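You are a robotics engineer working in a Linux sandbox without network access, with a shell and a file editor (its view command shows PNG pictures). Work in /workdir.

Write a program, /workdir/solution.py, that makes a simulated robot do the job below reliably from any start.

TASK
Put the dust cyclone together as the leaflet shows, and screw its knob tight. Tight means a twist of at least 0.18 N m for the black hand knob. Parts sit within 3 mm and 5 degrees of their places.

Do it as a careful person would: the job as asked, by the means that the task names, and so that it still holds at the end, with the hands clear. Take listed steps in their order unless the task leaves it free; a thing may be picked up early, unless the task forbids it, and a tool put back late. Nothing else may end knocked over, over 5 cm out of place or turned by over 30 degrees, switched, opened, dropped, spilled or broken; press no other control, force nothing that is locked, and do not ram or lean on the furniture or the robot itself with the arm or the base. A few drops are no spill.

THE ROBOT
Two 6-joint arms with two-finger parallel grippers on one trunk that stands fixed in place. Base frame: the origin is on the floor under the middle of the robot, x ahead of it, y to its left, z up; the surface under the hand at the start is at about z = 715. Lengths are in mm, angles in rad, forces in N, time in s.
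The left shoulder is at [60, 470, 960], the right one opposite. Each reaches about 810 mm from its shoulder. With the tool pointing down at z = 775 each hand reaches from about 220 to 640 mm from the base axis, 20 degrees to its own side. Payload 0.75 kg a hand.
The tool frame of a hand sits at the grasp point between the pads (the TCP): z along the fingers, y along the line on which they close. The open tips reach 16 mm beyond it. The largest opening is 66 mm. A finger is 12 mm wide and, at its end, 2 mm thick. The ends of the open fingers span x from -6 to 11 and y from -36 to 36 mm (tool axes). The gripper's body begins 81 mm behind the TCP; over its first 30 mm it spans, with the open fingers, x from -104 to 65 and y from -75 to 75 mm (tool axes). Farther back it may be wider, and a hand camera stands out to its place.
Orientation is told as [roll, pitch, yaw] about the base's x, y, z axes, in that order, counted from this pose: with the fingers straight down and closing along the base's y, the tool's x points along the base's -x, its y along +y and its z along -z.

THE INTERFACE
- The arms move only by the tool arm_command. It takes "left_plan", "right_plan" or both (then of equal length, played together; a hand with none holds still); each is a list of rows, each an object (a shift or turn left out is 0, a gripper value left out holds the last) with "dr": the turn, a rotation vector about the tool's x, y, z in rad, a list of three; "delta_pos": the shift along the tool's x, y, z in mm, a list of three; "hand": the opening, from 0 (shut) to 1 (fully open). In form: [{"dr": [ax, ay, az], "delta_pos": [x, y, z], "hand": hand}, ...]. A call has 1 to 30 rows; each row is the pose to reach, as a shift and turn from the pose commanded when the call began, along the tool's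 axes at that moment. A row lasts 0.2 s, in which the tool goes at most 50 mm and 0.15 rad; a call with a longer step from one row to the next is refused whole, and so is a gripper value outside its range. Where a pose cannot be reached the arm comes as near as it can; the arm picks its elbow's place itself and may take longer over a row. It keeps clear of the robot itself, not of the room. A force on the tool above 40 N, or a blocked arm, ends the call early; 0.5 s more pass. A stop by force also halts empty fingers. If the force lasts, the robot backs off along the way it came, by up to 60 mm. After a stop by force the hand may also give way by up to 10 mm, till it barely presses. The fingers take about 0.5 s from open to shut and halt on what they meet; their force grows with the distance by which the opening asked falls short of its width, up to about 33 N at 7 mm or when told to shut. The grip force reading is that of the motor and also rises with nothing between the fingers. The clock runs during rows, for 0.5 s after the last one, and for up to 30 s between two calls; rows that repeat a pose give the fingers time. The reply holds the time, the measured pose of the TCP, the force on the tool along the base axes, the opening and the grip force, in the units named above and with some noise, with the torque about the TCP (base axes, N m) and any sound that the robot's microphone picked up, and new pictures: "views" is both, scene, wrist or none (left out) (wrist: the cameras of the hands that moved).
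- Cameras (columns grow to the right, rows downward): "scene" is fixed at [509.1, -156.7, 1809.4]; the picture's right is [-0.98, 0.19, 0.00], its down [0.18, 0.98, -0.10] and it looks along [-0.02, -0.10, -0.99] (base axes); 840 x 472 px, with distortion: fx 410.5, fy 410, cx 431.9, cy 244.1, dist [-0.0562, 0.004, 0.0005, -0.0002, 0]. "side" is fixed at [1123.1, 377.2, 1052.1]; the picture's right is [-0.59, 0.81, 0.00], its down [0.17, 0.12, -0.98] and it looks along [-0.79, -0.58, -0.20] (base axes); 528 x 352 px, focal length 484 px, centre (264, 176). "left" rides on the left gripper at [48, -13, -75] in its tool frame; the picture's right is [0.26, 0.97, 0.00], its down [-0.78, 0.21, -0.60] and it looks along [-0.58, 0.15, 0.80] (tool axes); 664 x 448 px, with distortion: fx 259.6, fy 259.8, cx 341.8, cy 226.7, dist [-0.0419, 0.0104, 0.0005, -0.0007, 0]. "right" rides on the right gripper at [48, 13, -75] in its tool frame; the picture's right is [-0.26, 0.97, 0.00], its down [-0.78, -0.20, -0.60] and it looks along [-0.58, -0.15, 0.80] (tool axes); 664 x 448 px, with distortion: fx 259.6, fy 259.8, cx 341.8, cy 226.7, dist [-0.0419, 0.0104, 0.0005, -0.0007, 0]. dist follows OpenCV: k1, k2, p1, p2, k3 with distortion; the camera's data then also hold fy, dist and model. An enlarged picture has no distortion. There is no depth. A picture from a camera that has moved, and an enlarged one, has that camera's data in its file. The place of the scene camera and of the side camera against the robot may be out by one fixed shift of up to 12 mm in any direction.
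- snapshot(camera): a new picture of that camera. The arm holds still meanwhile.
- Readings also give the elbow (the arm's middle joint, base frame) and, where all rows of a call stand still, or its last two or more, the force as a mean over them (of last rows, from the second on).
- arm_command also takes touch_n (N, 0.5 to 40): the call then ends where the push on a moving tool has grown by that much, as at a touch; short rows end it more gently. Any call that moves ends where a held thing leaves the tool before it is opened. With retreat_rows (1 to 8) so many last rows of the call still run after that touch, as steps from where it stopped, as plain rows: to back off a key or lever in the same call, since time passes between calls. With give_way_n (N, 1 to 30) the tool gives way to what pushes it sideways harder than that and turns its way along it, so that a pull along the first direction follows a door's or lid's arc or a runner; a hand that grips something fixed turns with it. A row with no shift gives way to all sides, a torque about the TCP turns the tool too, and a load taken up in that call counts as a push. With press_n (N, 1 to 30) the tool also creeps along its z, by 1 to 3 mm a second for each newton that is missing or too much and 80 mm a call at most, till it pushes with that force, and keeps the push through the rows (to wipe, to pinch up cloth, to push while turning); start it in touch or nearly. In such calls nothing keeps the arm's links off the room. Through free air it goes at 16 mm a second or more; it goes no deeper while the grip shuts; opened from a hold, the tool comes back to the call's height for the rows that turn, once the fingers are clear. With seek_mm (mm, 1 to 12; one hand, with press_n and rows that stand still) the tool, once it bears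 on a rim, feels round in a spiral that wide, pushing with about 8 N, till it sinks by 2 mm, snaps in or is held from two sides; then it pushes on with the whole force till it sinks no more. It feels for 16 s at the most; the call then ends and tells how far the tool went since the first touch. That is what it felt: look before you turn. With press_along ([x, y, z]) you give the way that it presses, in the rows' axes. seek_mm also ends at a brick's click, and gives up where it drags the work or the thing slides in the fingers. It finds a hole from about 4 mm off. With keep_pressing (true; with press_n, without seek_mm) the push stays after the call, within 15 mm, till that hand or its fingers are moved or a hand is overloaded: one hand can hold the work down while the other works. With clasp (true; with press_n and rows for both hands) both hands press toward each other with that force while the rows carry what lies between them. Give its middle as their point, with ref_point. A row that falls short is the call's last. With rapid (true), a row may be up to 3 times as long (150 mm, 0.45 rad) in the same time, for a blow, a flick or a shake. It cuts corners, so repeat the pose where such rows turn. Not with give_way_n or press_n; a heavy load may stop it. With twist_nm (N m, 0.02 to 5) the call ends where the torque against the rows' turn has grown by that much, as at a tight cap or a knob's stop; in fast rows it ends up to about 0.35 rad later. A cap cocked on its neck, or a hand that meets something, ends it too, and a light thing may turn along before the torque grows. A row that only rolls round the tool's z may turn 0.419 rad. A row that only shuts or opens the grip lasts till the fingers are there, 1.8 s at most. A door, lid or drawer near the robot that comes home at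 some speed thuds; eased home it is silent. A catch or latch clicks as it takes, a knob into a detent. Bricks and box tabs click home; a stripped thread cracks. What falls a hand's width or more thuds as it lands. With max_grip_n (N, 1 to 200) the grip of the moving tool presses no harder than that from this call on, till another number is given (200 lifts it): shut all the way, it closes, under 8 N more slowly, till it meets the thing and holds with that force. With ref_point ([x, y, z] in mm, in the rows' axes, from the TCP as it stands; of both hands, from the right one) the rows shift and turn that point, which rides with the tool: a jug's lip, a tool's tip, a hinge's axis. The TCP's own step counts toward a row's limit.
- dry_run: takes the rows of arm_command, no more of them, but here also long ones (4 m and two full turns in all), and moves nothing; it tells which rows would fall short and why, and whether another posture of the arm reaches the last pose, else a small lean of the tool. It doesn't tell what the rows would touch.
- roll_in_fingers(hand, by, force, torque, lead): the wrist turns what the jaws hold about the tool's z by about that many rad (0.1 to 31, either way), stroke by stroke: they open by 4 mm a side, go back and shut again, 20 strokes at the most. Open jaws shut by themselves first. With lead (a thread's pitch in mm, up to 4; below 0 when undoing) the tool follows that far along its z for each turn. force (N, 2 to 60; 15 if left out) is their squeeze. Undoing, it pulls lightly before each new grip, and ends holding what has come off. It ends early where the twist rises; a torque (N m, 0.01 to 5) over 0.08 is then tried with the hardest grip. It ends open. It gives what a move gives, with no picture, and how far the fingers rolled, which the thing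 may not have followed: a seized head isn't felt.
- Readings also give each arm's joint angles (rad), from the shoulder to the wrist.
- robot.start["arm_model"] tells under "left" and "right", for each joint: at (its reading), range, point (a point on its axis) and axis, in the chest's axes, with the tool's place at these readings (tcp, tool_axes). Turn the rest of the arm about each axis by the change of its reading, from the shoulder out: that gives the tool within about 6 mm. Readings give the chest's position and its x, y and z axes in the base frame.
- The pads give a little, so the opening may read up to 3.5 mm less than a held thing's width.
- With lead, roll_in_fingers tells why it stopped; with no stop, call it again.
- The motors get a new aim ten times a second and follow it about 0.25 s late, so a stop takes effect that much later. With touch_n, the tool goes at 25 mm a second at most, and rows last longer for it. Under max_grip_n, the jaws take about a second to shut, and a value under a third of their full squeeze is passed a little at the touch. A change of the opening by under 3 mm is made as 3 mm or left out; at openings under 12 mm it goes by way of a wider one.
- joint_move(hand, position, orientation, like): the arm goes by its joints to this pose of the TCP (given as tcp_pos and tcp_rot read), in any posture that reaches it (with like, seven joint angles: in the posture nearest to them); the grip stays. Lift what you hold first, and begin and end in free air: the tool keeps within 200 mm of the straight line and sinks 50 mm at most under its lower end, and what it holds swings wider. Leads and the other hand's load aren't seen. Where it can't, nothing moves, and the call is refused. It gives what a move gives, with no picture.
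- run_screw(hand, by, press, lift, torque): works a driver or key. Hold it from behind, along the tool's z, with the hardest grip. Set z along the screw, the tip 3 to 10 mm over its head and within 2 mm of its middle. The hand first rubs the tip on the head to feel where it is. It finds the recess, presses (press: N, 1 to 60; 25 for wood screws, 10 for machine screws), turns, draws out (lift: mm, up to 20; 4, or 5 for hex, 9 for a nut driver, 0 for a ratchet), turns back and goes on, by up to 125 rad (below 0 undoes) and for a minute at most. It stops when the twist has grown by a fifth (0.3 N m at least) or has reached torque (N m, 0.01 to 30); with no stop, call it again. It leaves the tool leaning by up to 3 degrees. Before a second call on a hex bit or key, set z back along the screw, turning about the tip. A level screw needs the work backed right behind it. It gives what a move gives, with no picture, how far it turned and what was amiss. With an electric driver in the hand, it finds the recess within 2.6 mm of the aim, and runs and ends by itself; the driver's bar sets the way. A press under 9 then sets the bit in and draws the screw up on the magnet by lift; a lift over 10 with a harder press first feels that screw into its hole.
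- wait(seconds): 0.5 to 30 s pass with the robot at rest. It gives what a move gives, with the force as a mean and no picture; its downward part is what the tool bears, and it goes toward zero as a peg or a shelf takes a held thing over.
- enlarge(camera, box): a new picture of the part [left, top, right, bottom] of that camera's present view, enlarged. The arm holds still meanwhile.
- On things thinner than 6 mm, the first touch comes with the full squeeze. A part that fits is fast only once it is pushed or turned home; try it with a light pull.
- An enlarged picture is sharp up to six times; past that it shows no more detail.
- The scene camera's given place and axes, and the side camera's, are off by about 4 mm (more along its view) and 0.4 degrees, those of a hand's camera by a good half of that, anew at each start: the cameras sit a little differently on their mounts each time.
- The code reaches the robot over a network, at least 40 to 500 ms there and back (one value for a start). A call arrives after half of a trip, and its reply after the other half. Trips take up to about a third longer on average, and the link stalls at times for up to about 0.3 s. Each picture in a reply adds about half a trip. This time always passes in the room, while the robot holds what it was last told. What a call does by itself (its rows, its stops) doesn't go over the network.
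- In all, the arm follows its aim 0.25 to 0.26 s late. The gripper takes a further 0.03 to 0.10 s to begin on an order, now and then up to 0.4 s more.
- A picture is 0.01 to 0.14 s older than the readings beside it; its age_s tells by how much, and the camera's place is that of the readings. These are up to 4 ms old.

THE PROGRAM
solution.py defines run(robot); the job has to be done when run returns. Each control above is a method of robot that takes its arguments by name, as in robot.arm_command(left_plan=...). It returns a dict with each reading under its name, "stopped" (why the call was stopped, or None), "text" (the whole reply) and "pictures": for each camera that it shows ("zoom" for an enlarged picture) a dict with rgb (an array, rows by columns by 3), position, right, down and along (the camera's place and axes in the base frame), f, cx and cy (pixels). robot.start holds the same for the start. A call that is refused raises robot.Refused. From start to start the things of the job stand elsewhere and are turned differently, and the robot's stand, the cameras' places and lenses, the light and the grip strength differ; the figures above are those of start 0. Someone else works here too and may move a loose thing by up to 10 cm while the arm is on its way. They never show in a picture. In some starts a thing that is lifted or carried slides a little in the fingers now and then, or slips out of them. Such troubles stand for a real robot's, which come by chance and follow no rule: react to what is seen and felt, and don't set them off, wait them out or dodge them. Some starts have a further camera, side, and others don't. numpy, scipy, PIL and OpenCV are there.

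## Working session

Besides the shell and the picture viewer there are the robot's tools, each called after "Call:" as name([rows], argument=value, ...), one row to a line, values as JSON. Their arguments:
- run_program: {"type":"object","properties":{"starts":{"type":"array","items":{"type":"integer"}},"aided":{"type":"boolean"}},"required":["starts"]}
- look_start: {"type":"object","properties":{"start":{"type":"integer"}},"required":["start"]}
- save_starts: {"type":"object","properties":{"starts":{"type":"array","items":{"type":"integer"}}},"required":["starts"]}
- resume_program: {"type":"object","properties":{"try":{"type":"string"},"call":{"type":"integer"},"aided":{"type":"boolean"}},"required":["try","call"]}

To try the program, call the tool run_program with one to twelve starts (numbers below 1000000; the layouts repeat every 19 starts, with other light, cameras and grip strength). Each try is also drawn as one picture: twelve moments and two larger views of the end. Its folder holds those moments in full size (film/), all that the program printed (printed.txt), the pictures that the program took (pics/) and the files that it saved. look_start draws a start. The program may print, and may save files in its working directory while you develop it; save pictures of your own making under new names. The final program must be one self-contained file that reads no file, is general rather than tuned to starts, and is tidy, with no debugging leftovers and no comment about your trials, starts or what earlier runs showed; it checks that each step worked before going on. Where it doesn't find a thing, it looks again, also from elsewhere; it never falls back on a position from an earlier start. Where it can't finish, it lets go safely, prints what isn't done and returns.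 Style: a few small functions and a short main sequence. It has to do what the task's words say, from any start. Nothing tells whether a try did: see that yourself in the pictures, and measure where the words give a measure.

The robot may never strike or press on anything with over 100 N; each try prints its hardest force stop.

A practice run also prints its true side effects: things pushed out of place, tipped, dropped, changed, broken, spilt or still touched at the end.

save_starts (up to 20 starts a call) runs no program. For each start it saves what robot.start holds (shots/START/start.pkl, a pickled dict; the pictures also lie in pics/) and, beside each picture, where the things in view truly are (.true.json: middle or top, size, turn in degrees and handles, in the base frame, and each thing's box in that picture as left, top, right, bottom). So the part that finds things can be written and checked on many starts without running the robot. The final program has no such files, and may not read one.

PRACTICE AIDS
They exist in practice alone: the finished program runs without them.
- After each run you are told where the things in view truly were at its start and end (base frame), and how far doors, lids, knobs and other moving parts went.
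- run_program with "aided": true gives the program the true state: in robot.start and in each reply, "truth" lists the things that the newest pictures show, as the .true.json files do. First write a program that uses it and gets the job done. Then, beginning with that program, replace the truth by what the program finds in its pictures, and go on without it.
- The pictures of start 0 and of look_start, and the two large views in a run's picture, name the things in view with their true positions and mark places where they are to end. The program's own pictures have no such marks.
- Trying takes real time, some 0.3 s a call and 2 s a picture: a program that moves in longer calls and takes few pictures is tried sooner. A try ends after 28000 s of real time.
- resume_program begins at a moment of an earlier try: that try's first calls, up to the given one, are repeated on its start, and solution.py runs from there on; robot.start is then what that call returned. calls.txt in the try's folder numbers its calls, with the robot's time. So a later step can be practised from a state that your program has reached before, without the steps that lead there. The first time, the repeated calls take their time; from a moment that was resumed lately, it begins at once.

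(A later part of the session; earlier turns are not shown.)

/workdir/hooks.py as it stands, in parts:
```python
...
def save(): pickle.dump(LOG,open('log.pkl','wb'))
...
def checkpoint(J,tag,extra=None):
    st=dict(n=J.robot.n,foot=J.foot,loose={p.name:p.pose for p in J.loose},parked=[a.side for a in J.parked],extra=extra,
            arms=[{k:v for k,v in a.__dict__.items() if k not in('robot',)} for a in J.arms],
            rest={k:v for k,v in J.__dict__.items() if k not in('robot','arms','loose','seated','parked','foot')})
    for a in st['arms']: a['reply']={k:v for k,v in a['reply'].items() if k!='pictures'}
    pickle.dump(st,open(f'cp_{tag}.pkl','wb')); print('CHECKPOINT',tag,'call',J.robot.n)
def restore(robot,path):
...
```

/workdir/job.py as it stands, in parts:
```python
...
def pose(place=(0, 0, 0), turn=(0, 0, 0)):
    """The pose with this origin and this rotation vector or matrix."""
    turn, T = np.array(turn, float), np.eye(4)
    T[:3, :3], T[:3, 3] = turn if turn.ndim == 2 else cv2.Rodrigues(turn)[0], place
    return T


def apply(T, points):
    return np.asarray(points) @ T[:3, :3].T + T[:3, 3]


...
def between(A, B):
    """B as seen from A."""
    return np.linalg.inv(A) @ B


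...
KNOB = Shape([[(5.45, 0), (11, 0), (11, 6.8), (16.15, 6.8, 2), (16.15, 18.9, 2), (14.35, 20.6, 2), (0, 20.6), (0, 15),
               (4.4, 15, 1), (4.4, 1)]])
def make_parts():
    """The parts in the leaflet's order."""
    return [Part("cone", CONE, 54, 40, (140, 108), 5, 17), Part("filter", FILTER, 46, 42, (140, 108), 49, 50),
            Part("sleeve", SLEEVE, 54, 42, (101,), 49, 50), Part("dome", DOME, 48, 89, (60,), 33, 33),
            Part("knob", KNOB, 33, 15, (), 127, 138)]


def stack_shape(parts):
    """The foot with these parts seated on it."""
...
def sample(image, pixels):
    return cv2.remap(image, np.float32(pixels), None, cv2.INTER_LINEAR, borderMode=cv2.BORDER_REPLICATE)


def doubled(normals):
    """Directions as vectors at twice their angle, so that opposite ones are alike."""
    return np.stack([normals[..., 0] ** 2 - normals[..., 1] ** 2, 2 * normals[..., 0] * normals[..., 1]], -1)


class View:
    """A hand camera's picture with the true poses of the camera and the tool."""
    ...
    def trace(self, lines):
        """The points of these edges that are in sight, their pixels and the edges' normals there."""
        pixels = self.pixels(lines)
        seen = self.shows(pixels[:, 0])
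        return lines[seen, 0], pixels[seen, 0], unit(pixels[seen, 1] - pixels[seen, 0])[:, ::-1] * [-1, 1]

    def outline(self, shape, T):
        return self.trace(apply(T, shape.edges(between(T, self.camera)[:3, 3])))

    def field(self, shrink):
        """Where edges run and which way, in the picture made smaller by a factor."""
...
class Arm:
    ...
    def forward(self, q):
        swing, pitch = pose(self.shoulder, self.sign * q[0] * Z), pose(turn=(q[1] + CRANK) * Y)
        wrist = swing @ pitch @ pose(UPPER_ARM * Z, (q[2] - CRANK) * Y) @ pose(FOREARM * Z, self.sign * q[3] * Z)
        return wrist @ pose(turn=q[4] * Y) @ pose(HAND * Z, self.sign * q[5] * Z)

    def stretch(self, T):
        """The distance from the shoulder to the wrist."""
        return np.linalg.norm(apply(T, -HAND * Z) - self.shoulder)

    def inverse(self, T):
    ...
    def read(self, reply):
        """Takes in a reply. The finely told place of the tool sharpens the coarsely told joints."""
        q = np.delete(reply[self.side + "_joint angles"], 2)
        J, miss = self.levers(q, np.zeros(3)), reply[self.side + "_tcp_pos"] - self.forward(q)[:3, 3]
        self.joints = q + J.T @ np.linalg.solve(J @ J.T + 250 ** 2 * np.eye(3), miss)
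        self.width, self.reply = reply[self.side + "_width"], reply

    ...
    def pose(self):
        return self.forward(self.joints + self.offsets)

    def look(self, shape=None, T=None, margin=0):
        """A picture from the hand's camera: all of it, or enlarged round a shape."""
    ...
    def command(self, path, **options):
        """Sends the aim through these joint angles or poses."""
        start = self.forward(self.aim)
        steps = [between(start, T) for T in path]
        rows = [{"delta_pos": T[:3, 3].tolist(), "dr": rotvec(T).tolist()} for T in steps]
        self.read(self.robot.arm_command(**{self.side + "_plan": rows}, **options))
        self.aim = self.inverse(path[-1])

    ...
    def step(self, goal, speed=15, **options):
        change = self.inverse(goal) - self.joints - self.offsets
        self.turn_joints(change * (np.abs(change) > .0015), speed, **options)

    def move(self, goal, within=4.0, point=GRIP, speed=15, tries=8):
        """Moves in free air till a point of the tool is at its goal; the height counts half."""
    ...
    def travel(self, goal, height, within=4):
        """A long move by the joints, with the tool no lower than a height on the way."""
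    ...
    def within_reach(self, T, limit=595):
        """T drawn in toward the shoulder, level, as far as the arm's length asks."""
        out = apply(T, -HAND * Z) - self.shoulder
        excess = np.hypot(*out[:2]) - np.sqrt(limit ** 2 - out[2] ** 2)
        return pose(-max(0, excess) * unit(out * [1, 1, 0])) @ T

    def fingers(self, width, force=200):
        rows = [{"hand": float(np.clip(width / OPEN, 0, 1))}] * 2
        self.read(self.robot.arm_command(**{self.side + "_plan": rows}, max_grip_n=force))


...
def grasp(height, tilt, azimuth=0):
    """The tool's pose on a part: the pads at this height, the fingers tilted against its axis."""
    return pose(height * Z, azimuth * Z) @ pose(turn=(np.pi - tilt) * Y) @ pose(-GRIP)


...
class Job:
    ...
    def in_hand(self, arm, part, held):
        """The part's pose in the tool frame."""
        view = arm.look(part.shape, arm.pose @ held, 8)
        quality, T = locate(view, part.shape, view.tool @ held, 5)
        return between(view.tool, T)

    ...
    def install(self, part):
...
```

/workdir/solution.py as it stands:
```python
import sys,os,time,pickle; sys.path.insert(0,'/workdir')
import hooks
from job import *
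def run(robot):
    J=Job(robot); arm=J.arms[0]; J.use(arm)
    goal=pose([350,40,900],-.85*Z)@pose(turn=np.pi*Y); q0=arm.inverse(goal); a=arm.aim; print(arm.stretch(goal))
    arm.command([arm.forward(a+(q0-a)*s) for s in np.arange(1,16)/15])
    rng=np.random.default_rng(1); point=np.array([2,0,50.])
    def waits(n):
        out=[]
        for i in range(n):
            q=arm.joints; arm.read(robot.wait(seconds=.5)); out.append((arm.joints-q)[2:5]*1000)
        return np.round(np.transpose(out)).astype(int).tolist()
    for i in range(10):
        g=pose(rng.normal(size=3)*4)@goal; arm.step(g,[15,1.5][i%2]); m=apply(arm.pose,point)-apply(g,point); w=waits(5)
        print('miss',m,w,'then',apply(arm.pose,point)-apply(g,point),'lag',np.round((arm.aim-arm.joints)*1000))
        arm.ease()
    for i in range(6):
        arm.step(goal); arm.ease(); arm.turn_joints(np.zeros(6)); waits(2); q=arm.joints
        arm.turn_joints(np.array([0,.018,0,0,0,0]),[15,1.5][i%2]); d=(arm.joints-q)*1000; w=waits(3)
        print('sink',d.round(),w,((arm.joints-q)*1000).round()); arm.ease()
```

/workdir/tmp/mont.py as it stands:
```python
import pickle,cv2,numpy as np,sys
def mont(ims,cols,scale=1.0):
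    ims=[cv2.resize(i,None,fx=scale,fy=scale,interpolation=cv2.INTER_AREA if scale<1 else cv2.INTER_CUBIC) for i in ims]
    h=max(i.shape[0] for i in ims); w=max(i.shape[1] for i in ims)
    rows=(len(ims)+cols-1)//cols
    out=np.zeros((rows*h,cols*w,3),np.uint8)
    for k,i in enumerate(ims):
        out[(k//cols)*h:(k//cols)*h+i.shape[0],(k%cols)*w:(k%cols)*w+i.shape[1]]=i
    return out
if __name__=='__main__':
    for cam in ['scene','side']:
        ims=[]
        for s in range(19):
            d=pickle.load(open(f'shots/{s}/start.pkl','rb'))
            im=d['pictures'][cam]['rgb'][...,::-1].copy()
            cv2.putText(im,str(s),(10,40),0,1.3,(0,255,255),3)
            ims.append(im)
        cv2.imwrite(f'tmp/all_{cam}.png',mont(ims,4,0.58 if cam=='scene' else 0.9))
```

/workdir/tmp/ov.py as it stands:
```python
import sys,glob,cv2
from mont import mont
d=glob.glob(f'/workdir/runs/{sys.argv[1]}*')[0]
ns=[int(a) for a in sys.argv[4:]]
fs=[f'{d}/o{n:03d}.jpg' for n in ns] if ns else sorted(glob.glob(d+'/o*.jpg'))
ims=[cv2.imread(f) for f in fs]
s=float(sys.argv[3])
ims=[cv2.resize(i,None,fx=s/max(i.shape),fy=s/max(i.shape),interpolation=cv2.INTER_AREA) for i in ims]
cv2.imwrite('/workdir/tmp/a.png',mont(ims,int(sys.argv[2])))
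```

View /workdir/start0/pics/000_scene.png

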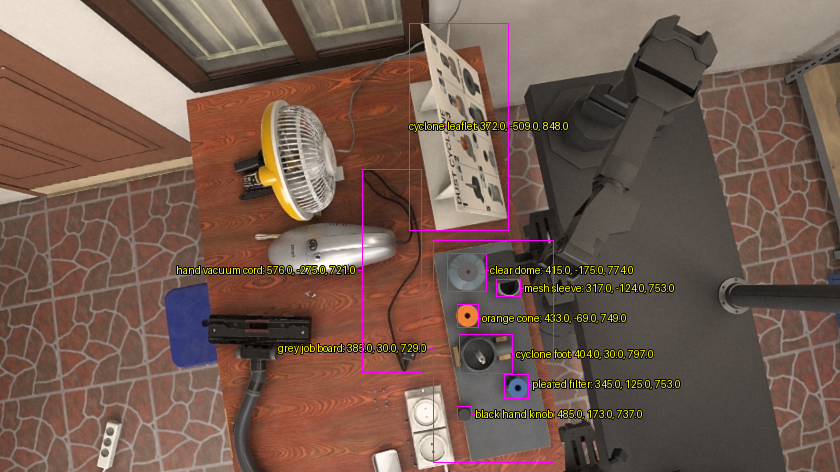

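View /workdir/start0/pics/000_left.png

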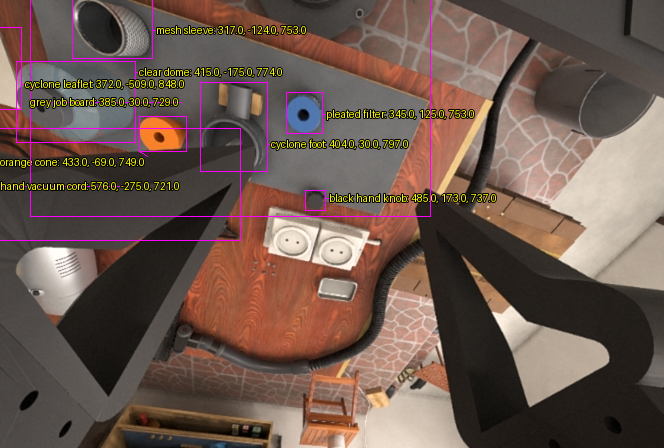

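```bash
cd /workdir && tail -32 runs/010_start17/printed.txt | cut -c1-220; tail -15 runs/010_start17/calls.txt | cut -c1-200; cat runs/010_start17/solution.py
```

```text
  move right to [ 355.02 -219.24  892.2 ] within 4 miss 1.2 [0.02 0.17 2.47] calls 1 t 304.6
  [27] locate dome q=0.57 at [ 365.66 -226.96  724.48] tilt [0.03 0.27] moved [ 0.66 -1.96  0.48] in tool [ 17.91  -2.63 168.33] 0.1s
  move right to [ 362.09 -224.19  851.31] within 2 miss 1.5 [ 0.85 -1.16 -1.01] calls 1 t 306.8
  [28] locate dome q=0.49 at [ 365.2  -226.95  724.62] tilt [0.05 0.35] moved [-0.46  0.01  0.14] in tool [ 20.07   0.14 123.69] 0.1s
  move right to [ 365.83 -226.67  823.88] within 1.5 miss 1.2 [1.12 0.12 0.85] calls 3 t 311.2
  fingers (0, 20) 47.3 18.9 t 313.1
  move right to [ 366.43 -226.76  864.95] within 10 miss 1.6 [-1.43  0.23 -1.42] calls 1 t 314.9
  [29] locate dome q=0.51 at [ 363.58 -226.99  763.13] tilt [0.58 0.62] moved [ 0.37  0.13 -0.05] in tool [18.38 -0.03 98.67] 0.1s
  move right to [ 365.11 -226.49  999.69] within 15 miss 2.6 [-2.29 -0.4  -2.28] calls 1 t 317.4
  move right to [375.46 -20.11 984.69] within 4 miss 2.0 [1.97 0.03 0.33] calls 2 t 326.2
  [30] locate dome q=0.47 at [377.17 -21.46 884.13] tilt [-0.33  0.07] moved [-0.12 -0.09 -0.04] in tool [18.53  0.   98.69] 0.1s
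  move right to [375.44 -20.1  890.74] within 1 miss 0.3 [ 0.2  -0.12 -0.36] calls 4 t 334.3
narrow 60 [ 2.25 -0.   52.48]
down [ 0.92  0.4  34.74]
  [31] locate dome q=0.52 at [375.3  -21.1  758.76] tilt [ 0.09 -0.05] moved [-0.39 -0.43  0.02] in tool [19.09  0.02 98.56] 0.1s
  fingers (56,) 56.3 0.0 t 340.6
  move right to [376.33 -19.49 916.98] within 8 miss 1.5 [-0.52 -1.25 -1.07] calls 1 t 343.0
  fingers (66.0,) 66.1 0.0 t 344.5
  move right to [336.03 -66.31 936.  ] within 15 miss 1.5 [-1.05  0.03  2.22] calls 1 t 348.9
  [32] locate stack q=0.28 at [375.07 -21.79 724.93] tilt [0.19 0.31] moved [ 0.41 -0.85  0.6 ] in tool [ 18.93  -7.25 220.88] 0.4s
CHECKPOINT knob call 196
  move right to [334.92 -66.37 982.  ] within 15 miss 2.6 [-1.69 -1.95 -0.08] calls 1 t 351.2
  move right to [ 390.2 -380.  1069.8] within 30 miss 3.0 [-0.13 -2.98 -0.89] calls 1 t 356.4
  move left to [385.54 133.16 818.7 ] within 4 miss 2.2 [-0.93 -1.99  0.07] calls 1 t 362.1
  [33] locate knob q=0.58 at [384.57 134.84 723.47] tilt [ 0.32 -0.44] moved [ 0.57 -0.16 -0.23] in tool [ 3.63  2.7  94.09] 0.1s
  move left to [386.75 132.95 776.44] within 2 miss 1.7 [-1.42  0.22 -1.8 ] calls 1 t 364.2
  [34] locate knob q=0.47 at [384.46 135.45 723.7 ] tilt [ 0.34 -0.35] moved [-0.11  0.61  0.23] in tool [ 2.1   1.31 50.6 ] 0.1s
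  move left to [386.5  133.82 748.67] within 1.5 miss 1.5 [-1.36 -0.34 -0.96] calls 1 t 366.3
  fingers (0, 20) 32.6 17.5 t 368.9
  move left to [385.39 133.44 786.31] within 10 miss 1.0 [-0.15  0.1  -1.98] calls 1 t 370.9
  [35] locate knob q=0.45 at [384.28 134.44 762.56] tilt [ 0.49 -0.17] moved [-0.87 -0.35  0.48] in tool [ 2.17  0.26 22.16] 0.1s
CHECKPOINT held call 208
194 347.7 s arm_command
195 348.9 s arm_command
196 349.2 s enlarge
197 351.2 s arm_command
198 355.2 s arm_command
199 356.4 s arm_command
200 360.4 s arm_command
201 362.1 s arm_command
202 362.5 s enlarge
203 364.2 s arm_command
204 364.5 s enlarge
205 366.3 s arm_command
206 368.9 s arm_command
207 370.9 s arm_command
208 371.2 s enlarge
import sys,os,time; sys.path.insert(0,'/workdir')
import hooks
from job import *
def run(robot):
    hooks.install()
    J=Job(hooks.Counted(robot)); th=hooks.truth(robot)
    J.foot=pose(np.r_[np.add(th['foot']['centre'][:2],[19.5,0]),BOARD])
    for p in J.loose: p.pose=pose(np.array(th[p.name]['centre'])-(p.shape.height/2+3)*Z)
    try:
        for arm in J.arms: J.calibrate(arm)
        for p in list(J.loose):
            hooks.checkpoint(J,p.name)
            if p.name=='knob': break
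            J.install(p)
        arm, tilt, there, here = J.plan(p)
        held=J.pick(arm,p,grasp(p.grip_height,tilt,there))
        hooks.checkpoint(J,'held',(held,here,J.arms.index(arm)))
    finally: hooks.save()
```

```bash
cd /workdir && cat > solution.py <<'EOF'
import sys,os,time; sys.path.insert(0,'/workdir')
import hooks
from job import *
def run(robot):
    hooks.install()
    J,(held,here,k)=hooks.restore(robot,'010_start17/cp_held.pkl'); arm=J.arms[k]; part=J.loose[0]
    hold=grasp(part.grip_height,0,here)
    def tool(height):
        upright = J.foot @ pose(height * Z)
        return upright @ pose(turn=here*Z) @ pose(turn=np.pi*Y) @ pose(-held[:3,3])
    def where(): return between(J.foot,arm.pose@held)[:3,3]
    try:
        print(np.degrees(here),arm.stretch(tool(148)))
        arm.travel(arm.within_reach(tool(170)), tool(170)[2,3])
        arm.move(tool(146),1,held[:3,3],8,12); print(where())
        held=J.in_hand(arm,part,held); print(where())
        arm.look()
        arm.step(tool(134),3); print(where(),arm.reply['text'])
        held=J.in_hand(arm,part,held); print(where())
        arm.step(tool(130),3); print(where())
        held=J.in_hand(arm,part,held); print(where())
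        arm.look()
        hooks.checkpoint(J,'on',(held,here,k))
        for i in range(4):
            r=J.robot.roll_in_fingers(hand=arm.side,by=6.28,force=15,torque=.4,lead=1.25); arm.read(r); print(r['text'])
            held=J.in_hand(arm,part,held); print(where())
    finally: hooks.save()
EOF
```

```text
(no output)
```

Call:
resume_program(try="010_start17", call=208, aided=true)

```text
start 17: the program ran to its end; ended at 504 s after 30 calls; force stops 0; side effects: cy dome is still touched; cy knob is still touched; picture: runs/017_start17/film.png
truly, at the start (base frame, mm): orange cone middle [410.0, 70.0, 749.0], turned 94.0 degrees; pleated filter middle [335.0, 213.0, 753.0], turned 10.0 degrees; mesh sleeve middle [395.0, -120.0, 753.0], turned 4.0 degrees; clear dome middle [365.0, -225.0, 774.0], turned -90.0 degrees; black hand knob middle [384.0, 135.0, 737.0], turned -119.0 degrees; cyclone foot middle [354.0, -20.0, 797.0], turned -90.0 degrees; grey job board middle [335.0, -20.0, 729.0], turned -90.0 degrees; black hand vacuum plug middle [545.0, -50.0, 734.0], turned -25.0 degrees; hand vacuum cord middle [526.0, -325.0, 721.0]; grit crumb middle [626.0, 61.0, 718.0], turned -130.0 degrees; steel parts dish middle [650.0, 225.0, 723.0], turned 94.0 degrees
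truly, at the end (base frame, mm): orange cone middle [374.0, -20.0, 755.0], turned 82.0 degrees; pleated filter middle [375.0, -20.0, 803.0], turned 71.0 degrees; mesh sleeve middle [375.0, -20.0, 803.0], turned -7.0 degrees; clear dome middle [375.0, -20.0, 808.0], turned -10.0 degrees; black hand knob middle [375.0, -35.0, 870.0], turned 80.0 degrees; cyclone foot middle [355.0, -20.0, 797.0], turned -91.0 degrees; grey job board middle [335.0, -20.0, 729.0], turned -90.0 degrees; black hand vacuum plug middle [545.0, -50.0, 734.0], turned -25.0 degrees; grit crumb middle [628.0, 34.0, 718.0], turned 107.0 degrees; grit crumb middle [626.0, 61.0, 718.0], turned -130.0 degrees; grit crumb middle [627.0, 75.0, 718.0], turned 71.0 degrees; cyclone leaflet middle [342.0, -550.0, 848.0], turned -96.0 degrees; hand vacuum cord middle [526.0, -325.0, 721.0]; hand vacuum switch middle [711.0, -350.0, 864.0], turned to -11.0 degrees (shut -11.0, open 11.0); silver hand vacuum middle [634.0, -343.0, 797.0], turned 85.0 degrees; steel parts dish middle [650.0, 225.0, 723.0], turned 94.0 degrees
truly, parts that move: hand vacuum switch turns from -11 (shut) to 11 (open) degrees: -11 at the start, -11 to -11 on the way, -11 at the end
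6.1, 229.9, 1081.0]
right_tcp_pos: [390.4, -382.8, 1073.8]
right_tcp_rot: [-0.024, -0.026, -0.026]
right_wrist_force: [-0.4, -0.6, -0.2]
right_torque: [0.01, 0.01, 0.06]
right_width: 66.1
right_finger_force: 0.1
right_joint angles: [0.276, -0.072, 0.0, 1.609, -0.031, 1.587, 0.3]
right_elbow: [97.0, -459.9, 1262.9]
chest position: [0.2, -0.0, 959.8]
chest axes: [[1.0, 0.0, 0.0], [0.0, 1.0, 0.0], [0.0, 0.0, 1.0]]
fingers rolled: 0.052
strokes: 3
stopped: the arm has no room for the strokes
  [5] locate knob q=0.15 at [381.97 -32.28 855.78] tilt [-4.68  3.88] moved [ 5.95 -3.05  3.04] in tool [10.34 -2.65 25.42] 0.1s
[  7.3  -11.34 131.46]
clock: 477.1
left_tcp_pos: [371.6, -29.3, 878.5]
left_tcp_rot: [-0.049, 0.049, 2.203]
left_wrist_force: [8.8, -13.8, 4.5]
left_torque: [0.04, 0.06, 0.2]
left_width: 34.7
left_finger_force: 15.7
left_joint angles: [1.03, 0.956, 0.0, 0.635, -0.052, 1.504, -3.047]
left_elbow: [204.3, 230.0, 1084.0]
right_tcp_pos: [390.4, -382.8, 1073.9]
right_tcp_rot: [-0.024, -0.026, -0.026]
right_wrist_force: [-0.6, -0.4, -0.6]
right_torque: [0.0, -0.01, 0.01]
right_width: 66.1
right_finger_force: 0.1
right_joint angles: [0.276, -0.072, 0.0, 1.609, -0.031, 1.587, 0.302]
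right_elbow: [97.0, -459.9, 1262.9]
chest position: [0.2, -0.0, 959.8]
chest axes: [[1.0, 0.0, 0.0001], [0.0, 1.0, 0.0], [-0.0001, 0.0, 1.0]]
fingers rolled: 0.052
strokes: 3
stopped: the arm has no room for the strokes
  [6] locate knob q=0.13 at [376.8  -30.57 853.73] tilt [-2.71  2.24] moved [-5.08  2.25  2.22] in tool [ 5.68  0.21 22.99] 0.1s
[  2.13  -9.62 129.41]
clock: 503.0
left_tcp_pos: [368.7, -30.0, 870.2]
left_tcp_rot: [-0.063, 0.052, 2.189]
left_wrist_force: [6.1, -10.3, 0.8]
left_torque: [0.08, 0.05, 0.13]
left_width: 31.1
left_finger_force: 15.5
left_joint angles: [1.04, 0.948, 0.0, 0.681, -0.068, 1.464, -3.047]
left_elbow: [200.9, 230.0, 1086.9]
right_tcp_pos: [390.4, -382.8, 1073.9]
right_tcp_rot: [-0.024, -0.026, -0.026]
right_wrist_force: [-0.3, 0.6, 0.4]
right_torque: [0.03, -0.03, 0.03]
right_width: 66.1
right_finger_force: 0.0
right_joint angles: [0.276, -0.072, 0.0, 1.609, -0.031, 1.587, 0.302]
right_elbow: [97.0, -459.9, 1262.9]
chest position: [0.2, -0.0, 959.8]
chest axes: [[1.0, 0.0, 0.0], [0.0, 1.0, 0.0], [0.0, 0.0, 1.0]]
fingers rolled: 0.052
strokes: 3
stopped: the arm has no room for the strokes
  [7] locate knob q=0.15 at [371.53 -30.11 846.56] tilt [-2.72 -0.73] moved [-2.68  1.    1.3 ] in tool [ 3.41  1.83 21.56] 0.1s
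[ -3.14  -9.17 122.23]
```

```bash
cd /workdir && grep -v '^right_\|^chest\|elbow' runs/017_start17/printed.txt | cut -c1-200 | head -70; python3 tmp/ov.py 017 4 400; ls runs/017_start17/pics; cat runs/017_start17/calls.txt | tail -32
```

```text
170.0 596.6919456110111
  move left to [385.48 133.13 916.49] within 15 miss 1.2 [-0.66  0.01 -1.93] calls 1 t 373.4
  move left to [368.66 -14.17 916.49] within 4 miss 2.0 [ 1.69 -1.05  0.58] calls 1 t 383.4
  move left to [372.57 -20.31 892.49] within 1 miss 0.7 [-0.62  0.02 -0.57] calls 11 t 396.3
[ -0.62   0.02 145.43]
  [1] locate knob q=0.44 at [374.01 -20.85 870.06] tilt [ 0.04 -0.42] moved [-0.04  0.07  0.3 ] in tool [ 2.12  0.2  21.86] 0.1s
[ -0.66   0.09 145.74]
[  0.69  -2.21 139.48] clock: 398.9
left_tcp_pos: [371.8, -26.1, 887.5]
left_tcp_rot: [-0.003, 0.038, 2.997]
left_wrist_force: [3.5, -6.1, 1.0]
left_torque: [0.03, 0.09, 0.02]
left_width: 32.2
left_finger_force: 16.2
left_joint angles: [1.021, 0.972, 0.0, 0.574, -0.033, 1.571, -2.267]
left joints allow a turn about the tool's z of: [0.698, -5.236]
  [2] locate knob q=0.45 at [375.36 -23.16 863.81] tilt [-0.3   0.13] moved [ 0.01 -0.    0.  ] in tool [ 2.13  0.2  21.86] 0.1s
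[  0.7   -2.21 139.48]
[  1.32  -2.86 139.4 ]
  [3] locate knob q=0.42 at [376.   -23.8  863.74] tilt [-0.45  0.29] moved [0.01 0.01 0.01] in tool [ 2.14  0.19 21.85] 0.1s
[  1.33  -2.86 139.41]
CHECKPOINT on call 230
clock: 426.7
left_tcp_pos: [372.5, -28.5, 888.0]
left_tcp_rot: [-0.029, 0.038, 2.215]
left_wrist_force: [1.2, -2.2, 0.5]
left_torque: [0.04, 0.1, 0.16]
left_width: 34.7
left_finger_force: 15.8
left_joint angles: [1.023, 0.97, 0.0, 0.576, -0.033, 1.559, -3.047]
fingers rolled: 0.052
strokes: 3
stopped: the arm has no room for the strokes
  [4] locate knob q=0.14 at [376.24 -29.08 857.96] tilt [-2.46  2.23] moved [ 1.11 -2.1  -6.4 ] in tool [ 4.36  0.5  28.3 ] 0.1s
[  1.58  -8.13 133.63]
clock: 451.5
left_tcp_pos: [372.1, -28.7, 882.9]
left_tcp_rot: [-0.035, 0.039, 2.211]
left_wrist_force: [-1.0, 1.4, 0.0]
left_torque: [0.07, 0.08, 0.22]
left_width: 34.7
left_finger_force: 12.3
left_joint angles: [1.025, 0.969, 0.0, 0.597, -0.038, 1.539, -3.047]
fingers rolled: 0.052
strokes: 3
stopped: the arm has no room for the strokes
  [5] locate knob q=0.15 at [381.97 -32.28 855.78] tilt [-4.68  3.88] moved [ 5.95 -3.05  3.04] in tool [10.34 -2.65 25.42] 0.1s
[  7.3  -11.34 131.46]
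clock: 477.1
left_tcp_pos: [371.6, -29.3, 878.5]
left_tcp_rot: [-0.049, 0.049, 2.203]
left_wrist_force: [8.8, -13.8, 4.5]
left_torque: [0.04, 0.06, 0.2]
left_width: 34.7
left_finger_force: 15.7
left_joint angles: [1.03, 0.956, 0.0, 0.635, -0.052, 1.504, -3.047]
fingers rolled: 0.052
strokes: 3
stopped: the arm has no room for the strokes
  [6] locate knob q=0.13 at [376.8  -30.57 853.73] tilt [-2.71  2.24] moved [-5.08  2.25  2.22] in tool [ 5.68  0.21 22.99] 0.1s
[  2.13  -9.62 129.41]
clock: 503.0
left_tcp_pos: [368.7, -30.0, 870.2]
left_tcp_rot: [-0.063, 0.052, 2.189]
left_wrist_force: [6.1, -10.3, 0.8]
left_torque: [0.08, 0.05, 0.13]
left_width: 31.1
left_finger_force: 15.5
left_joint angles: [1.04, 0.948, 0.0, 0.681, -0.068, 1.464, -3.047]
fingers rolled: 0.052
247_zoom.json
247_zoom.png
264_zoom.json
264_zoom.png
265_left.json
265_left.png
267_zoom.json
267_zoom.png
269_zoom.json
269_zoom.png
270_left.json
270_left.png
273_zoom.json
273_zoom.png
276_zoom.json
276_zoom.png
279_zoom.json
279_zoom.png
282_zoom.json
282_zoom.png
207 370.9 s arm_command
208 371.2 s enlarge
209 373.4 s arm_command
210 378.4 s arm_command
211 382.4 s arm_command
212 383.4 s arm_command
213 385.2 s arm_command
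214 386.4 s arm_command
215 387.4 s arm_command
216 388.6 s arm_command
217 390.0 s arm_command
218 391.2 s arm_command
219 392.2 s arm_command
220 393.2 s arm_command
221 394.3 s arm_command
222 395.3 s arm_command
223 396.3 s arm_command
224 396.6 s enlarge
225 397.2 s snapshot
226 398.9 s arm_command
227 399.2 s enlarge
228 400.7 s arm_command
229 401.0 s enlarge
230 401.6 s snapshot
231 426.7 s roll_in_fingers
232 426.9 s enlarge
233 451.5 s roll_in_fingers
234 451.8 s enlarge
235 477.1 s roll_in_fingers
236 477.4 s enlarge
237 503.0 s roll_in_fingers
238 503.3 s enlarge
```

View /workdir/tmp/a.png

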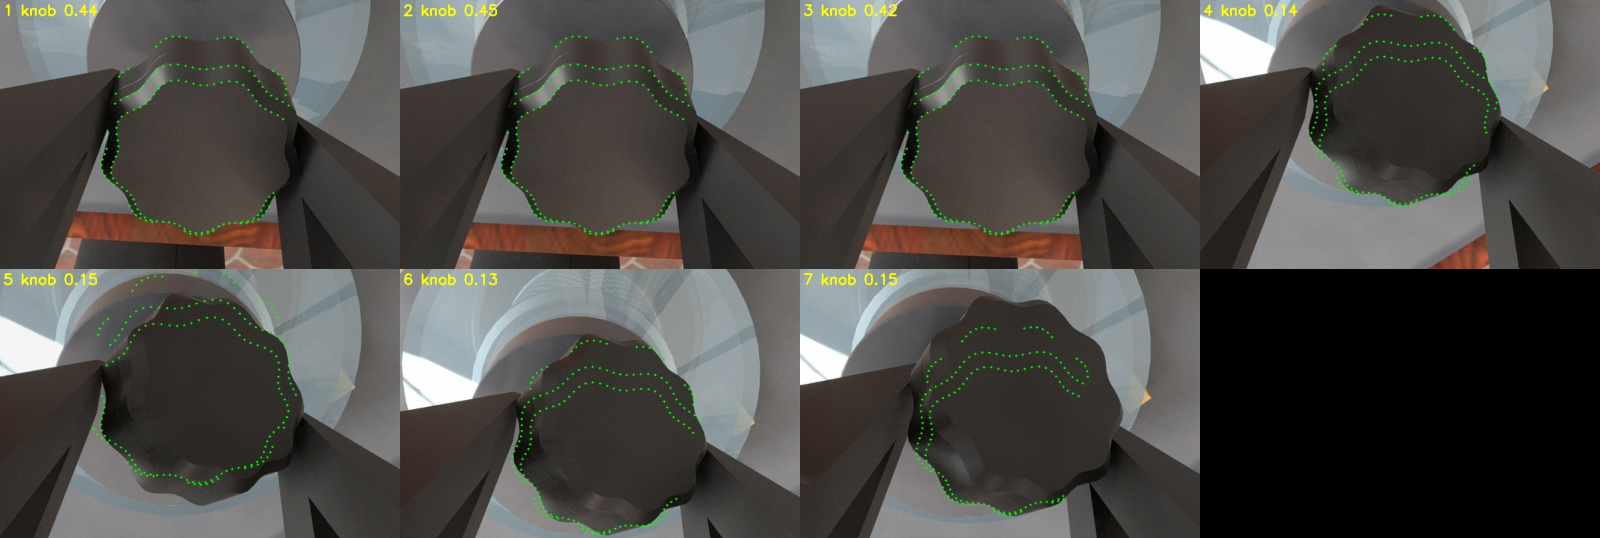

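```bash
cd /workdir && cat > solution.py <<'EOF'
import sys,os,time; sys.path.insert(0,'/workdir')
import hooks
from job import *
def run(robot):
    hooks.install()
    J,(held,here,k)=hooks.restore(robot,'010_start17/cp_held.pkl'); arm=J.arms[k]; part=J.loose[0]
    here=np.radians(-130)
    def tool(height):
        upright = J.foot @ pose(height * Z)
        return upright @ pose(turn=here*Z) @ pose(turn=np.pi*Y) @ pose(-held[:3,3])
    def where(): return between(J.foot,arm.pose@held)[:3,3]
    def f(): return np.array(arm.reply['left_wrist_force']),np.array(arm.reply['left_torque']),arm.width
    try:
        print(arm.inverse(tool(148)))
        arm.travel(arm.within_reach(tool(170)), tool(170)[2,3])
        for i in range(5):
            arm.move(tool(144),1,held[:3,3],8,12); print(where())
            arm.step(tool(134),3); print('peck',where(),f())
            if where()[2]<138.5: break
        held=J.in_hand(arm,part,held); print(where())
        arm.step(tool(130),3); print(where(),f())
        held=J.in_hand(arm,part,held); print(where())
        hooks.checkpoint(J,'on',(held,here,k))
        for i in range(6):
            A=arm.forward(arm.aim); c=held[:3,3]*[1,1,0]
            arm.command([A@pose(c)@pose(turn=s*Z)@pose(-c) for s in np.arange(1,5)*.15])
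            print('turned',where(),f(),arm.joints)
            if i%2: held=J.in_hand(arm,part,held); print(where())
        arm.fingers(45); 
        held=J.in_hand(arm,part,held); print(where())
        arm.look()
    finally: hooks.save()
EOF
```

```text
(no output)
```

Call:
resume_program(try="010_start17", call=208, aided=true)

```text
start 17: the program ran to its end; ended at 452 s after 66 calls; force stops 0; side effects: cy knob is still touched; picture: runs/018_start17/film.png
truly, at the start (base frame, mm): orange cone middle [410.0, 70.0, 749.0], turned 94.0 degrees; pleated filter middle [335.0, 213.0, 753.0], turned 10.0 degrees; mesh sleeve middle [395.0, -120.0, 753.0], turned 4.0 degrees; clear dome middle [365.0, -225.0, 774.0], turned -90.0 degrees; black hand knob middle [384.0, 135.0, 737.0], turned -119.0 degrees; cyclone foot middle [354.0, -20.0, 797.0], turned -90.0 degrees; grey job board middle [335.0, -20.0, 729.0], turned -90.0 degrees; black hand vacuum plug middle [545.0, -50.0, 734.0], turned -25.0 degrees; hand vacuum cord middle [526.0, -325.0, 721.0]; grit crumb middle [626.0, 61.0, 718.0], turned -130.0 degrees; steel parts dish middle [650.0, 225.0, 723.0], turned 94.0 degrees
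truly, at the end (base frame, mm): orange cone middle [373.0, -19.0, 755.0], turned 83.0 degrees; pleated filter middle [374.0, -19.0, 803.0], turned 72.0 degrees; mesh sleeve middle [374.0, -18.0, 803.0], turned -6.0 degrees; clear dome middle [373.0, -19.0, 808.0], turned -8.0 degrees; black hand knob middle [374.0, -45.0, 868.0], turned -13.0 degrees; cyclone foot middle [354.0, -19.0, 797.0], turned -90.0 degrees; grey job board middle [335.0, -20.0, 729.0], turned -90.0 degrees; black hand vacuum plug middle [545.0, -50.0, 734.0], turned -25.0 degrees; grit crumb middle [628.0, 34.0, 718.0], turned 107.0 degrees; grit crumb middle [626.0, 61.0, 718.0], turned -130.0 degrees; grit crumb middle [627.0, 75.0, 718.0], turned 71.0 degrees; cyclone leaflet middle [342.0, -550.0, 848.0], turned -96.0 degrees; hand vacuum cord middle [526.0, -325.0, 721.0]; hand vacuum switch middle [711.0, -350.0, 864.0], turned to -11.0 degrees (shut -11.0, open 11.0); silver hand vacuum middle [634.0, -343.0, 797.0], turned 85.0 degrees; yellow desk fan middle [698.0, -552.0, 862.0], turned 89.0 degrees
truly, parts that move: hand vacuum switch turns from -11 (shut) to 11 (open) degrees: -11 at the start, -11 to -11 on the way, -11 at the end
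4, -13.6,   5.1]), array([0.15, 0.05, 0.03]), 32.2)
  move left to [373.07 -22.45 890.49] within 1 miss 0.9 [-0.55 -0.48  1.12] calls 3 t 411.4
[ -0.55  -0.48 145.12]
peck [  0.73  -2.35 141.98] (array([ 1.5, -2.5,  2.2]), array([ 0.03,  0.05, -0.03]), 32.2)
  move left to [373.07 -22.45 890.49] within 1 miss 1.4 [-0.56 -1.15 -0.95] calls 12 t 426.4
[ -0.56  -1.15 143.05]
peck [ -0.1   -2.08 139.13] (array([  8.6, -15. ,   5. ]), array([ 0.14,  0.02, -0.05]), 32.2)
  move left to [373.07 -22.45 890.49] within 1 miss 0.9 [-0.73 -0.58  0.1 ] calls 5 t 433.0
[ -0.73  -0.58 144.1 ]
peck [  0.34  -2.3  139.18] (array([  8.7, -13.2,   4.6]), array([ 0.17,  0.13, -0.03]), 32.2)
  [1] locate knob q=0.44 at [375.04 -23.13 863.84] tilt [-0.22  0.75] moved [0.04 0.12 0.34] in tool [ 2.29  0.22 21.82] 0.2s
[  0.38  -2.19 139.51]
[  0.87  -3.08 138.2 ] (array([-5.7,  6.8,  9.5]), array([0.  , 0.04, 0.04]), 32.2)
  [2] locate knob q=0.43 at [375.54 -24.01 862.54] tilt [-0.41  1.06] moved [0.01 0.01 0.01] in tool [ 2.3   0.21 21.81] 0.1s
[  0.87  -3.07 138.21]
CHECKPOINT on call 262
turned [ -0.15  -5.38 138.3 ] (array([ 5. , -9.4, 13. ]), array([0.18, 0.19, 0.13]), 32.2) [ 1.02  0.96  0.59 -0.03  1.54 -1.81]
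turned [ -1.94  -6.26 138.31] (array([ 5.2, -9.5, 12.3]), array([0.12, 0.01, 0.16]), 32.2) [ 1.03  0.96  0.6  -0.02  1.54 -2.41]
  [3] locate knob q=0.40 at [372.76 -27.22 862.63] tilt [-0.45  1.25] moved [ 0.03 -0.02 -0.01] in tool [ 2.34  0.22 21.83] 0.1s
[ -1.9   -6.28 138.3 ]
turned [ -3.15  -5.97 138.26] (array([ 2.9, -5.3, 11.9]), array([0.15, 0.14, 0.16]), 32.2) [ 1.03  0.96  0.6  -0.03  1.55 -3.01]
turned [ -2.72  -6.35 138.18] (array([ 1.2, -4.7, 11. ]), array([0.11, 0.17, 0.11]), 32.2) [ 1.03  0.96  0.61 -0.03  1.54 -3.05]
  [4] locate knob q=0.39 at [371.82 -27.08 862.55] tilt [-0.13  0.19] moved [-0.12  0.22  0.05] in tool [ 2.09  0.19 21.77] 0.1s
[ -2.84  -6.13 138.23]
turned [ -2.74  -6.21 138.15] (array([ 3.5, -5.8, 11.3]), array([0.17, 0.01, 0.17]), 32.2) [ 1.03  0.96  0.61 -0.04  1.54 -3.05]
turned [ -2.57  -6.42 138.01] (array([ 4.3, -9.9, 11.8]), array([0.2 , 0.08, 0.15]), 32.2) [ 1.03  0.95  0.61 -0.04  1.53 -3.05]
  [5] locate knob q=0.38 at [372.07 -27.33 862.31] tilt [-0.46 -0.03] moved [-0.02  0.04 -0.02] in tool [ 2.04  0.19 21.79] 0.1s
[ -2.59  -6.38 137.99]
  fingers (45,) 45.4 0.3 t 450.4
  [6] locate knob q=0.12 at [363.33 -25.89 861.7 ] tilt [ 3.08 -1.97] moved [-9.01  2.42 -1.84] in tool [-5.14  6.21 23.39] 0.1s
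[-11.34  -4.95 137.37]
```

```bash
cd /workdir && head -22 runs/018_start17/printed.txt | cut -c1-200; python3 tmp/ov.py 018 3 520; ls runs/018_start17/ runs/018_start17/film
```

```text
[ 1.    1.    0.5   0.    1.64 -1.26]
  move left to [385.48 133.13 916.49] within 15 miss 1.5 [-1.05  0.39 -1.92] calls 1 t 373.4
  move left to [368.06 -14.55 916.49] within 4 miss 2.5 [ 1.33 -0.74  3.92] calls 1 t 381.7
  move left to [373.07 -22.45 890.49] within 1 miss 1.7 [-0.43 -1.2  -2.34] calls 12 t 395.4
[ -0.43  -1.2  141.66]
peck [  0.18  -1.59 139.17] (array([ 3.5, -6.2,  4.8]), array([0.12, 0.15, 0.03]), 32.2)
  move left to [373.07 -22.45 890.49] within 1 miss 0.9 [-0.66 -0.2   1.04] calls 10 t 406.7
[ -0.66  -0.2  145.04]
peck [  0.1   -1.56 139.09] (array([  8.4, -13.6,   5.1]), array([0.15, 0.05, 0.03]), 32.2)
  move left to [373.07 -22.45 890.49] within 1 miss 0.9 [-0.55 -0.48  1.12] calls 3 t 411.4
[ -0.55  -0.48 145.12]
peck [  0.73  -2.35 141.98] (array([ 1.5, -2.5,  2.2]), array([ 0.03,  0.05, -0.03]), 32.2)
  move left to [373.07 -22.45 890.49] within 1 miss 1.4 [-0.56 -1.15 -0.95] calls 12 t 426.4
[ -0.56  -1.15 143.05]
peck [ -0.1   -2.08 139.13] (array([  8.6, -15. ,   5. ]), array([ 0.14,  0.02, -0.05]), 32.2)
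  move left to [373.07 -22.45 890.49] within 1 miss 0.9 [-0.73 -0.58  0.1 ] calls 5 t 433.0
[ -0.73  -0.58 144.1 ]
peck [  0.34  -2.3  139.18] (array([  8.7, -13.2,   4.6]), array([ 0.17,  0.13, -0.03]), 32.2)
  [1] locate knob q=0.44 at [375.04 -23.13 863.84] tilt [-0.22  0.75] moved [0.04 0.12 0.34] in tool [ 2.29  0.22 21.82] 0.2s
[  0.38  -2.19 139.51]
[  0.87  -3.08 138.2 ] (array([-5.7,  6.8,  9.5]), array([0.  , 0.04, 0.04]), 32.2)
  [2] locate knob q=0.43 at [375.54 -24.01 862.54] tilt [-0.41  1.06] moved [0.01 0.01 0.01] in tool [ 2.3   0.21 21.81] 0.1s
runs/018_start17/:
calls.txt
cp_on.pkl
film
film.png
log.pkl
o001.jpg
o002.jpg
o003.jpg
o004.jpg
o005.jpg
o006.jpg
pics
printed.txt
solution.py

runs/018_start17/film:
00_371s.png
01_371s.png
02_391s.png
03_391s.png
04_391s.png
05_413s.png
06_413s.png
07_435s.png
08_435s.png
09_435s.png
10_452s.png
11_452s.png
```

View /workdir/tmp/a.png

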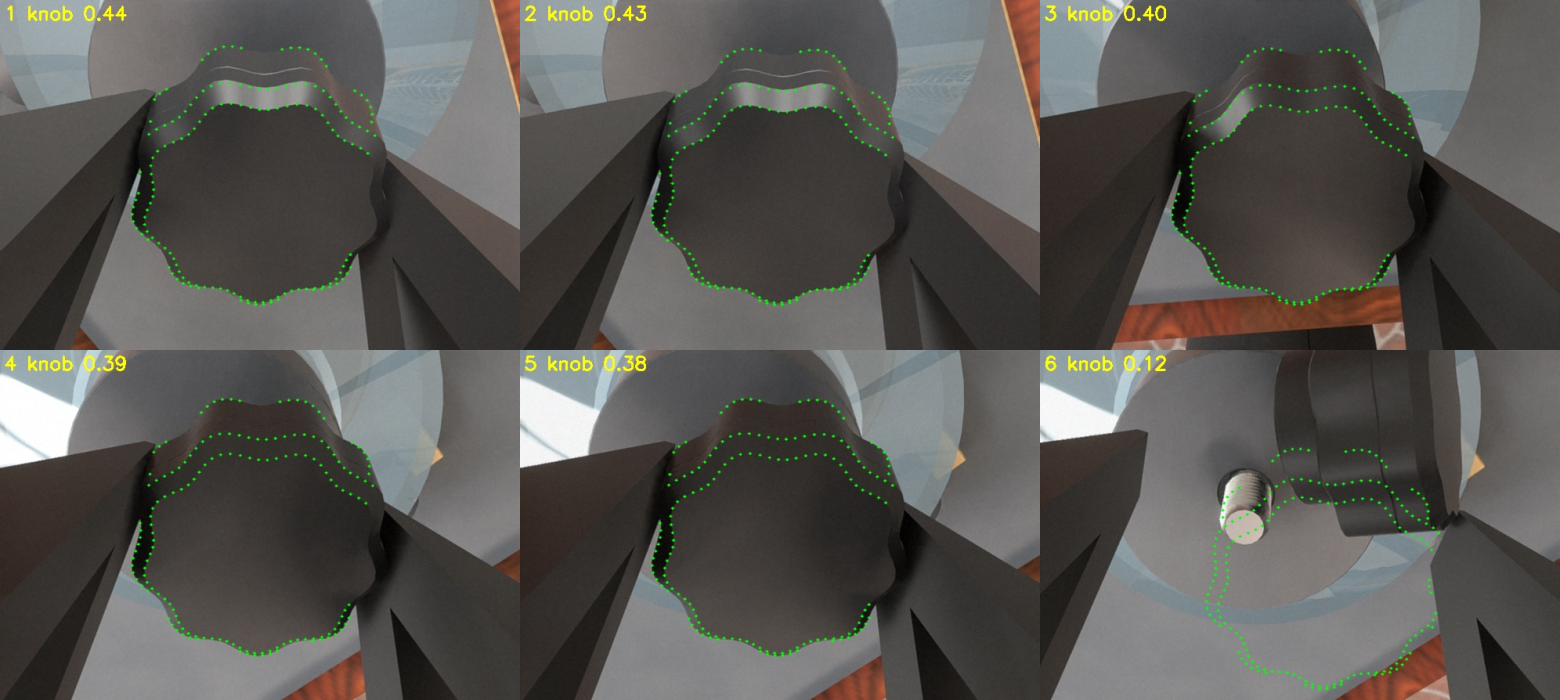

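```bash
cd /workdir && cat > tmp/k1.py <<'EOF'
import sys,pickle; sys.path.insert(0,'/workdir'); sys.path.insert(0,'/workdir/tmp')
from job import *
import hooks,json
from mont import mont
st=pickle.load(open('runs/010_start17/cp_held.pkl','rb')); F=st['foot']; print(F[:3,3])
ims=[]
for run in ['017','018']:
  for L in pickle.load(open(f'runs/{run}_start17/log.pkl','rb')):
    if L['q']<.3 and L['n']!=6 or (run,L['n'])==('017',6): continue
    v=View(L['lens'],L['camera'],L['tool'],32.3 if L['q']>.3 else 45)
    if L['q']>.3:
        px=v.outline(KNOB,L['T'])[1]; h=cv2.convexHull(np.int32(px)); cv2.fillConvexPoly(v.free,h,0); cv2.polylines(v.free,[h],True,0,9)
    S=stack_shape(make_parts()[3:4])
    best=(0,None)
    for dx in np.arange(-6,6.1,.25):
      for dy in np.arange(-6,6.1,.25):
        a=np.linspace(0,2*np.pi,200)[:,None]+[0,.01]
        lines=np.stack([24*np.cos(a)+dx,24*np.sin(a)+dy,127+0*a],-1)
        p,px,n=v.trace(apply(F,lines))
        s=(sample(v.field(2),((px+.5)/2-.5)[None])[0]*doubled(n)).sum()/len(p)
        if s>best[0]: best=(s,dx,dy,px)
    k=between(F,L['T'])[:3,3]
    print(run,L['n'],'cap',np.round(best[:3],2),'knob',k,'knob-cap',k[:2]-best[1:3])
    im=np.uint8(v.rgb[...,::-1]).copy()
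    for u in best[3]: cv2.circle(im,(int(u[0]),int(u[1])),1,(0,255,0),-1)
    ims.append(im)
cv2.imwrite('tmp/a.png',mont(ims,5,.5))
EOF
python3 tmp/k1.py
```

```text
[374.66 -20.95 724.33]
017 1 cap [ 0.86 -1.5   1.25] knob [ -0.66   0.09 145.74] knob-cap [ 0.84 -1.16]
017 2 cap [ 0.86 -1.25  1.  ] knob [  0.7   -2.21 139.48] knob-cap [ 1.95 -3.21]
017 3 cap [ 0.87 -1.25  1.  ] knob [  1.33  -2.86 139.41] knob-cap [ 2.58 -3.86]
018 1 cap [ 0.88 -1.75  1.5 ] knob [  0.38  -2.19 139.51] knob-cap [ 2.13 -3.69]
018 2 cap [ 0.76 -1.75  1.25] knob [  0.87  -3.07 138.21] knob-cap [ 2.62 -4.32]
018 3 cap [ 0.81 -2.25  2.5 ] knob [ -1.9   -6.28 138.3 ] knob-cap [ 0.35 -8.78]
018 4 cap [ 0.74 -1.25  3.  ] knob [ -2.84  -6.13 138.23] knob-cap [-1.59 -9.13]
018 5 cap [ 0.72 -1.25  3.  ] knob [ -2.59  -6.38 137.99] knob-cap [-1.34 -9.38]
018 6 cap [ 0.42 -1.5   3.5 ] knob [-11.34  -4.95 137.37] knob-cap [-9.84 -8.45]
```

View /workdir/tmp/a.png

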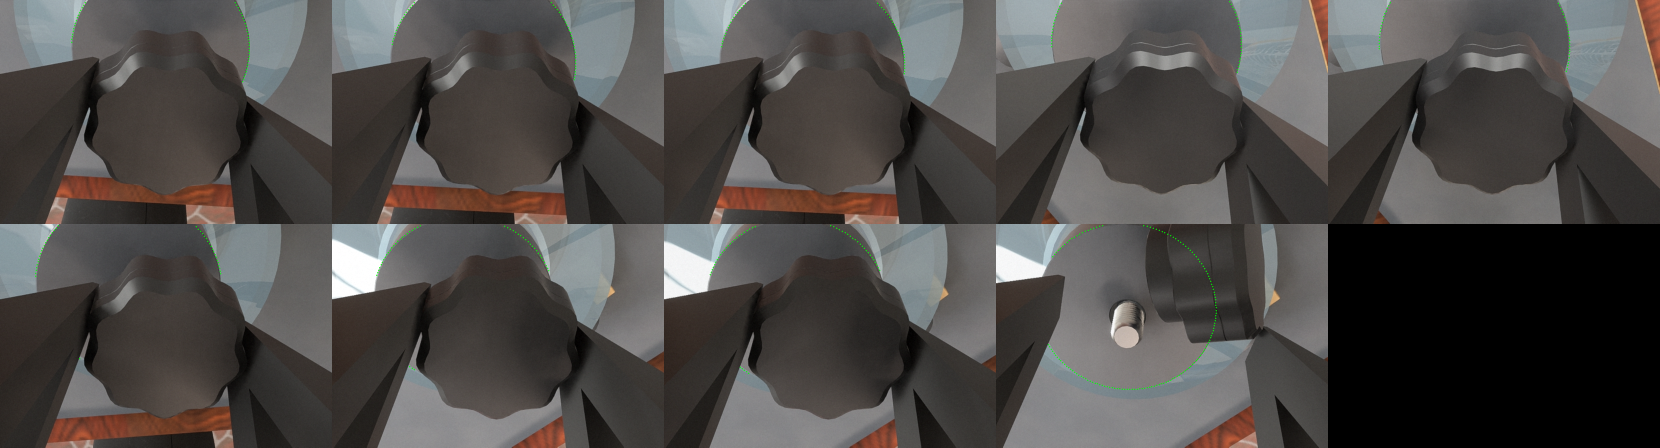

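```bash
cd /workdir && cat > solution.py <<'EOF'
import sys,os,time; sys.path.insert(0,'/workdir')
import hooks
from job import *
def run(robot):
    hooks.install()
    J,(held,here,k)=hooks.restore(robot,'010_start17/cp_held.pkl'); arm=J.arms[k]; part=J.loose[0]
    here=np.radians(-20); J.foot=pose([-1.6,1.4,0])@J.foot
    def tool(height,o=np.zeros(3)):
        upright = J.foot @ pose(height * Z+o)
        return upright @ pose(turn=here*Z) @ pose(turn=np.pi*Y) @ pose(-held[:3,3])
    def where(): return between(J.foot,arm.pose@held)[:3,3]
    def f(): return np.array(arm.reply['left_wrist_force']),np.array(arm.reply['left_torque']),arm.width
    try:
        print(arm.inverse(tool(148)))
        arm.travel(arm.within_reach(tool(170)), tool(170)[2,3])
        o=np.array([-.8,1.3,0])
        for i in range(5):
            arm.move(tool(144,o),1,held[:3,3],8,12); print(where())
            arm.step(tool(132,o),3); print('peck',where(),f())
            held=J.in_hand(arm,part,held); print(where())
            if where()[2]<138.5: break
            o=o-where()*[1,1,0]*.7
        arm.step(tool(128,o),3); print(where(),f())
        held=J.in_hand(arm,part,held); print(where())
        hooks.checkpoint(J,'on',(held,here,k))
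        arm.fingers(42); 
        held=J.in_hand(arm,part,held); print(where())
        arm.look()
        K=arm.pose@held; held=pose([0,0,22])@pose(turn=np.pi*Y); h=where()[2]
        h=between(J.foot,K)[2,3]
        arm.move(tool(h),.8,held[:3,3],8,12)
        held=J.in_hand(arm,part,between(arm.pose,K)); print(where())
        hooks.checkpoint(J,'open',(held,here,k))
        for i in range(2):
            r=J.robot.roll_in_fingers(hand=arm.side,by=6.28,force=15,torque=.4,lead=1.25); arm.read(r); print(r['text'].split('chest axes')[1][60:],arm.joints,f())
            held=J.in_hand(arm,part,held); print(where())
    finally: hooks.save()
EOF
```

```text
(no output)
```

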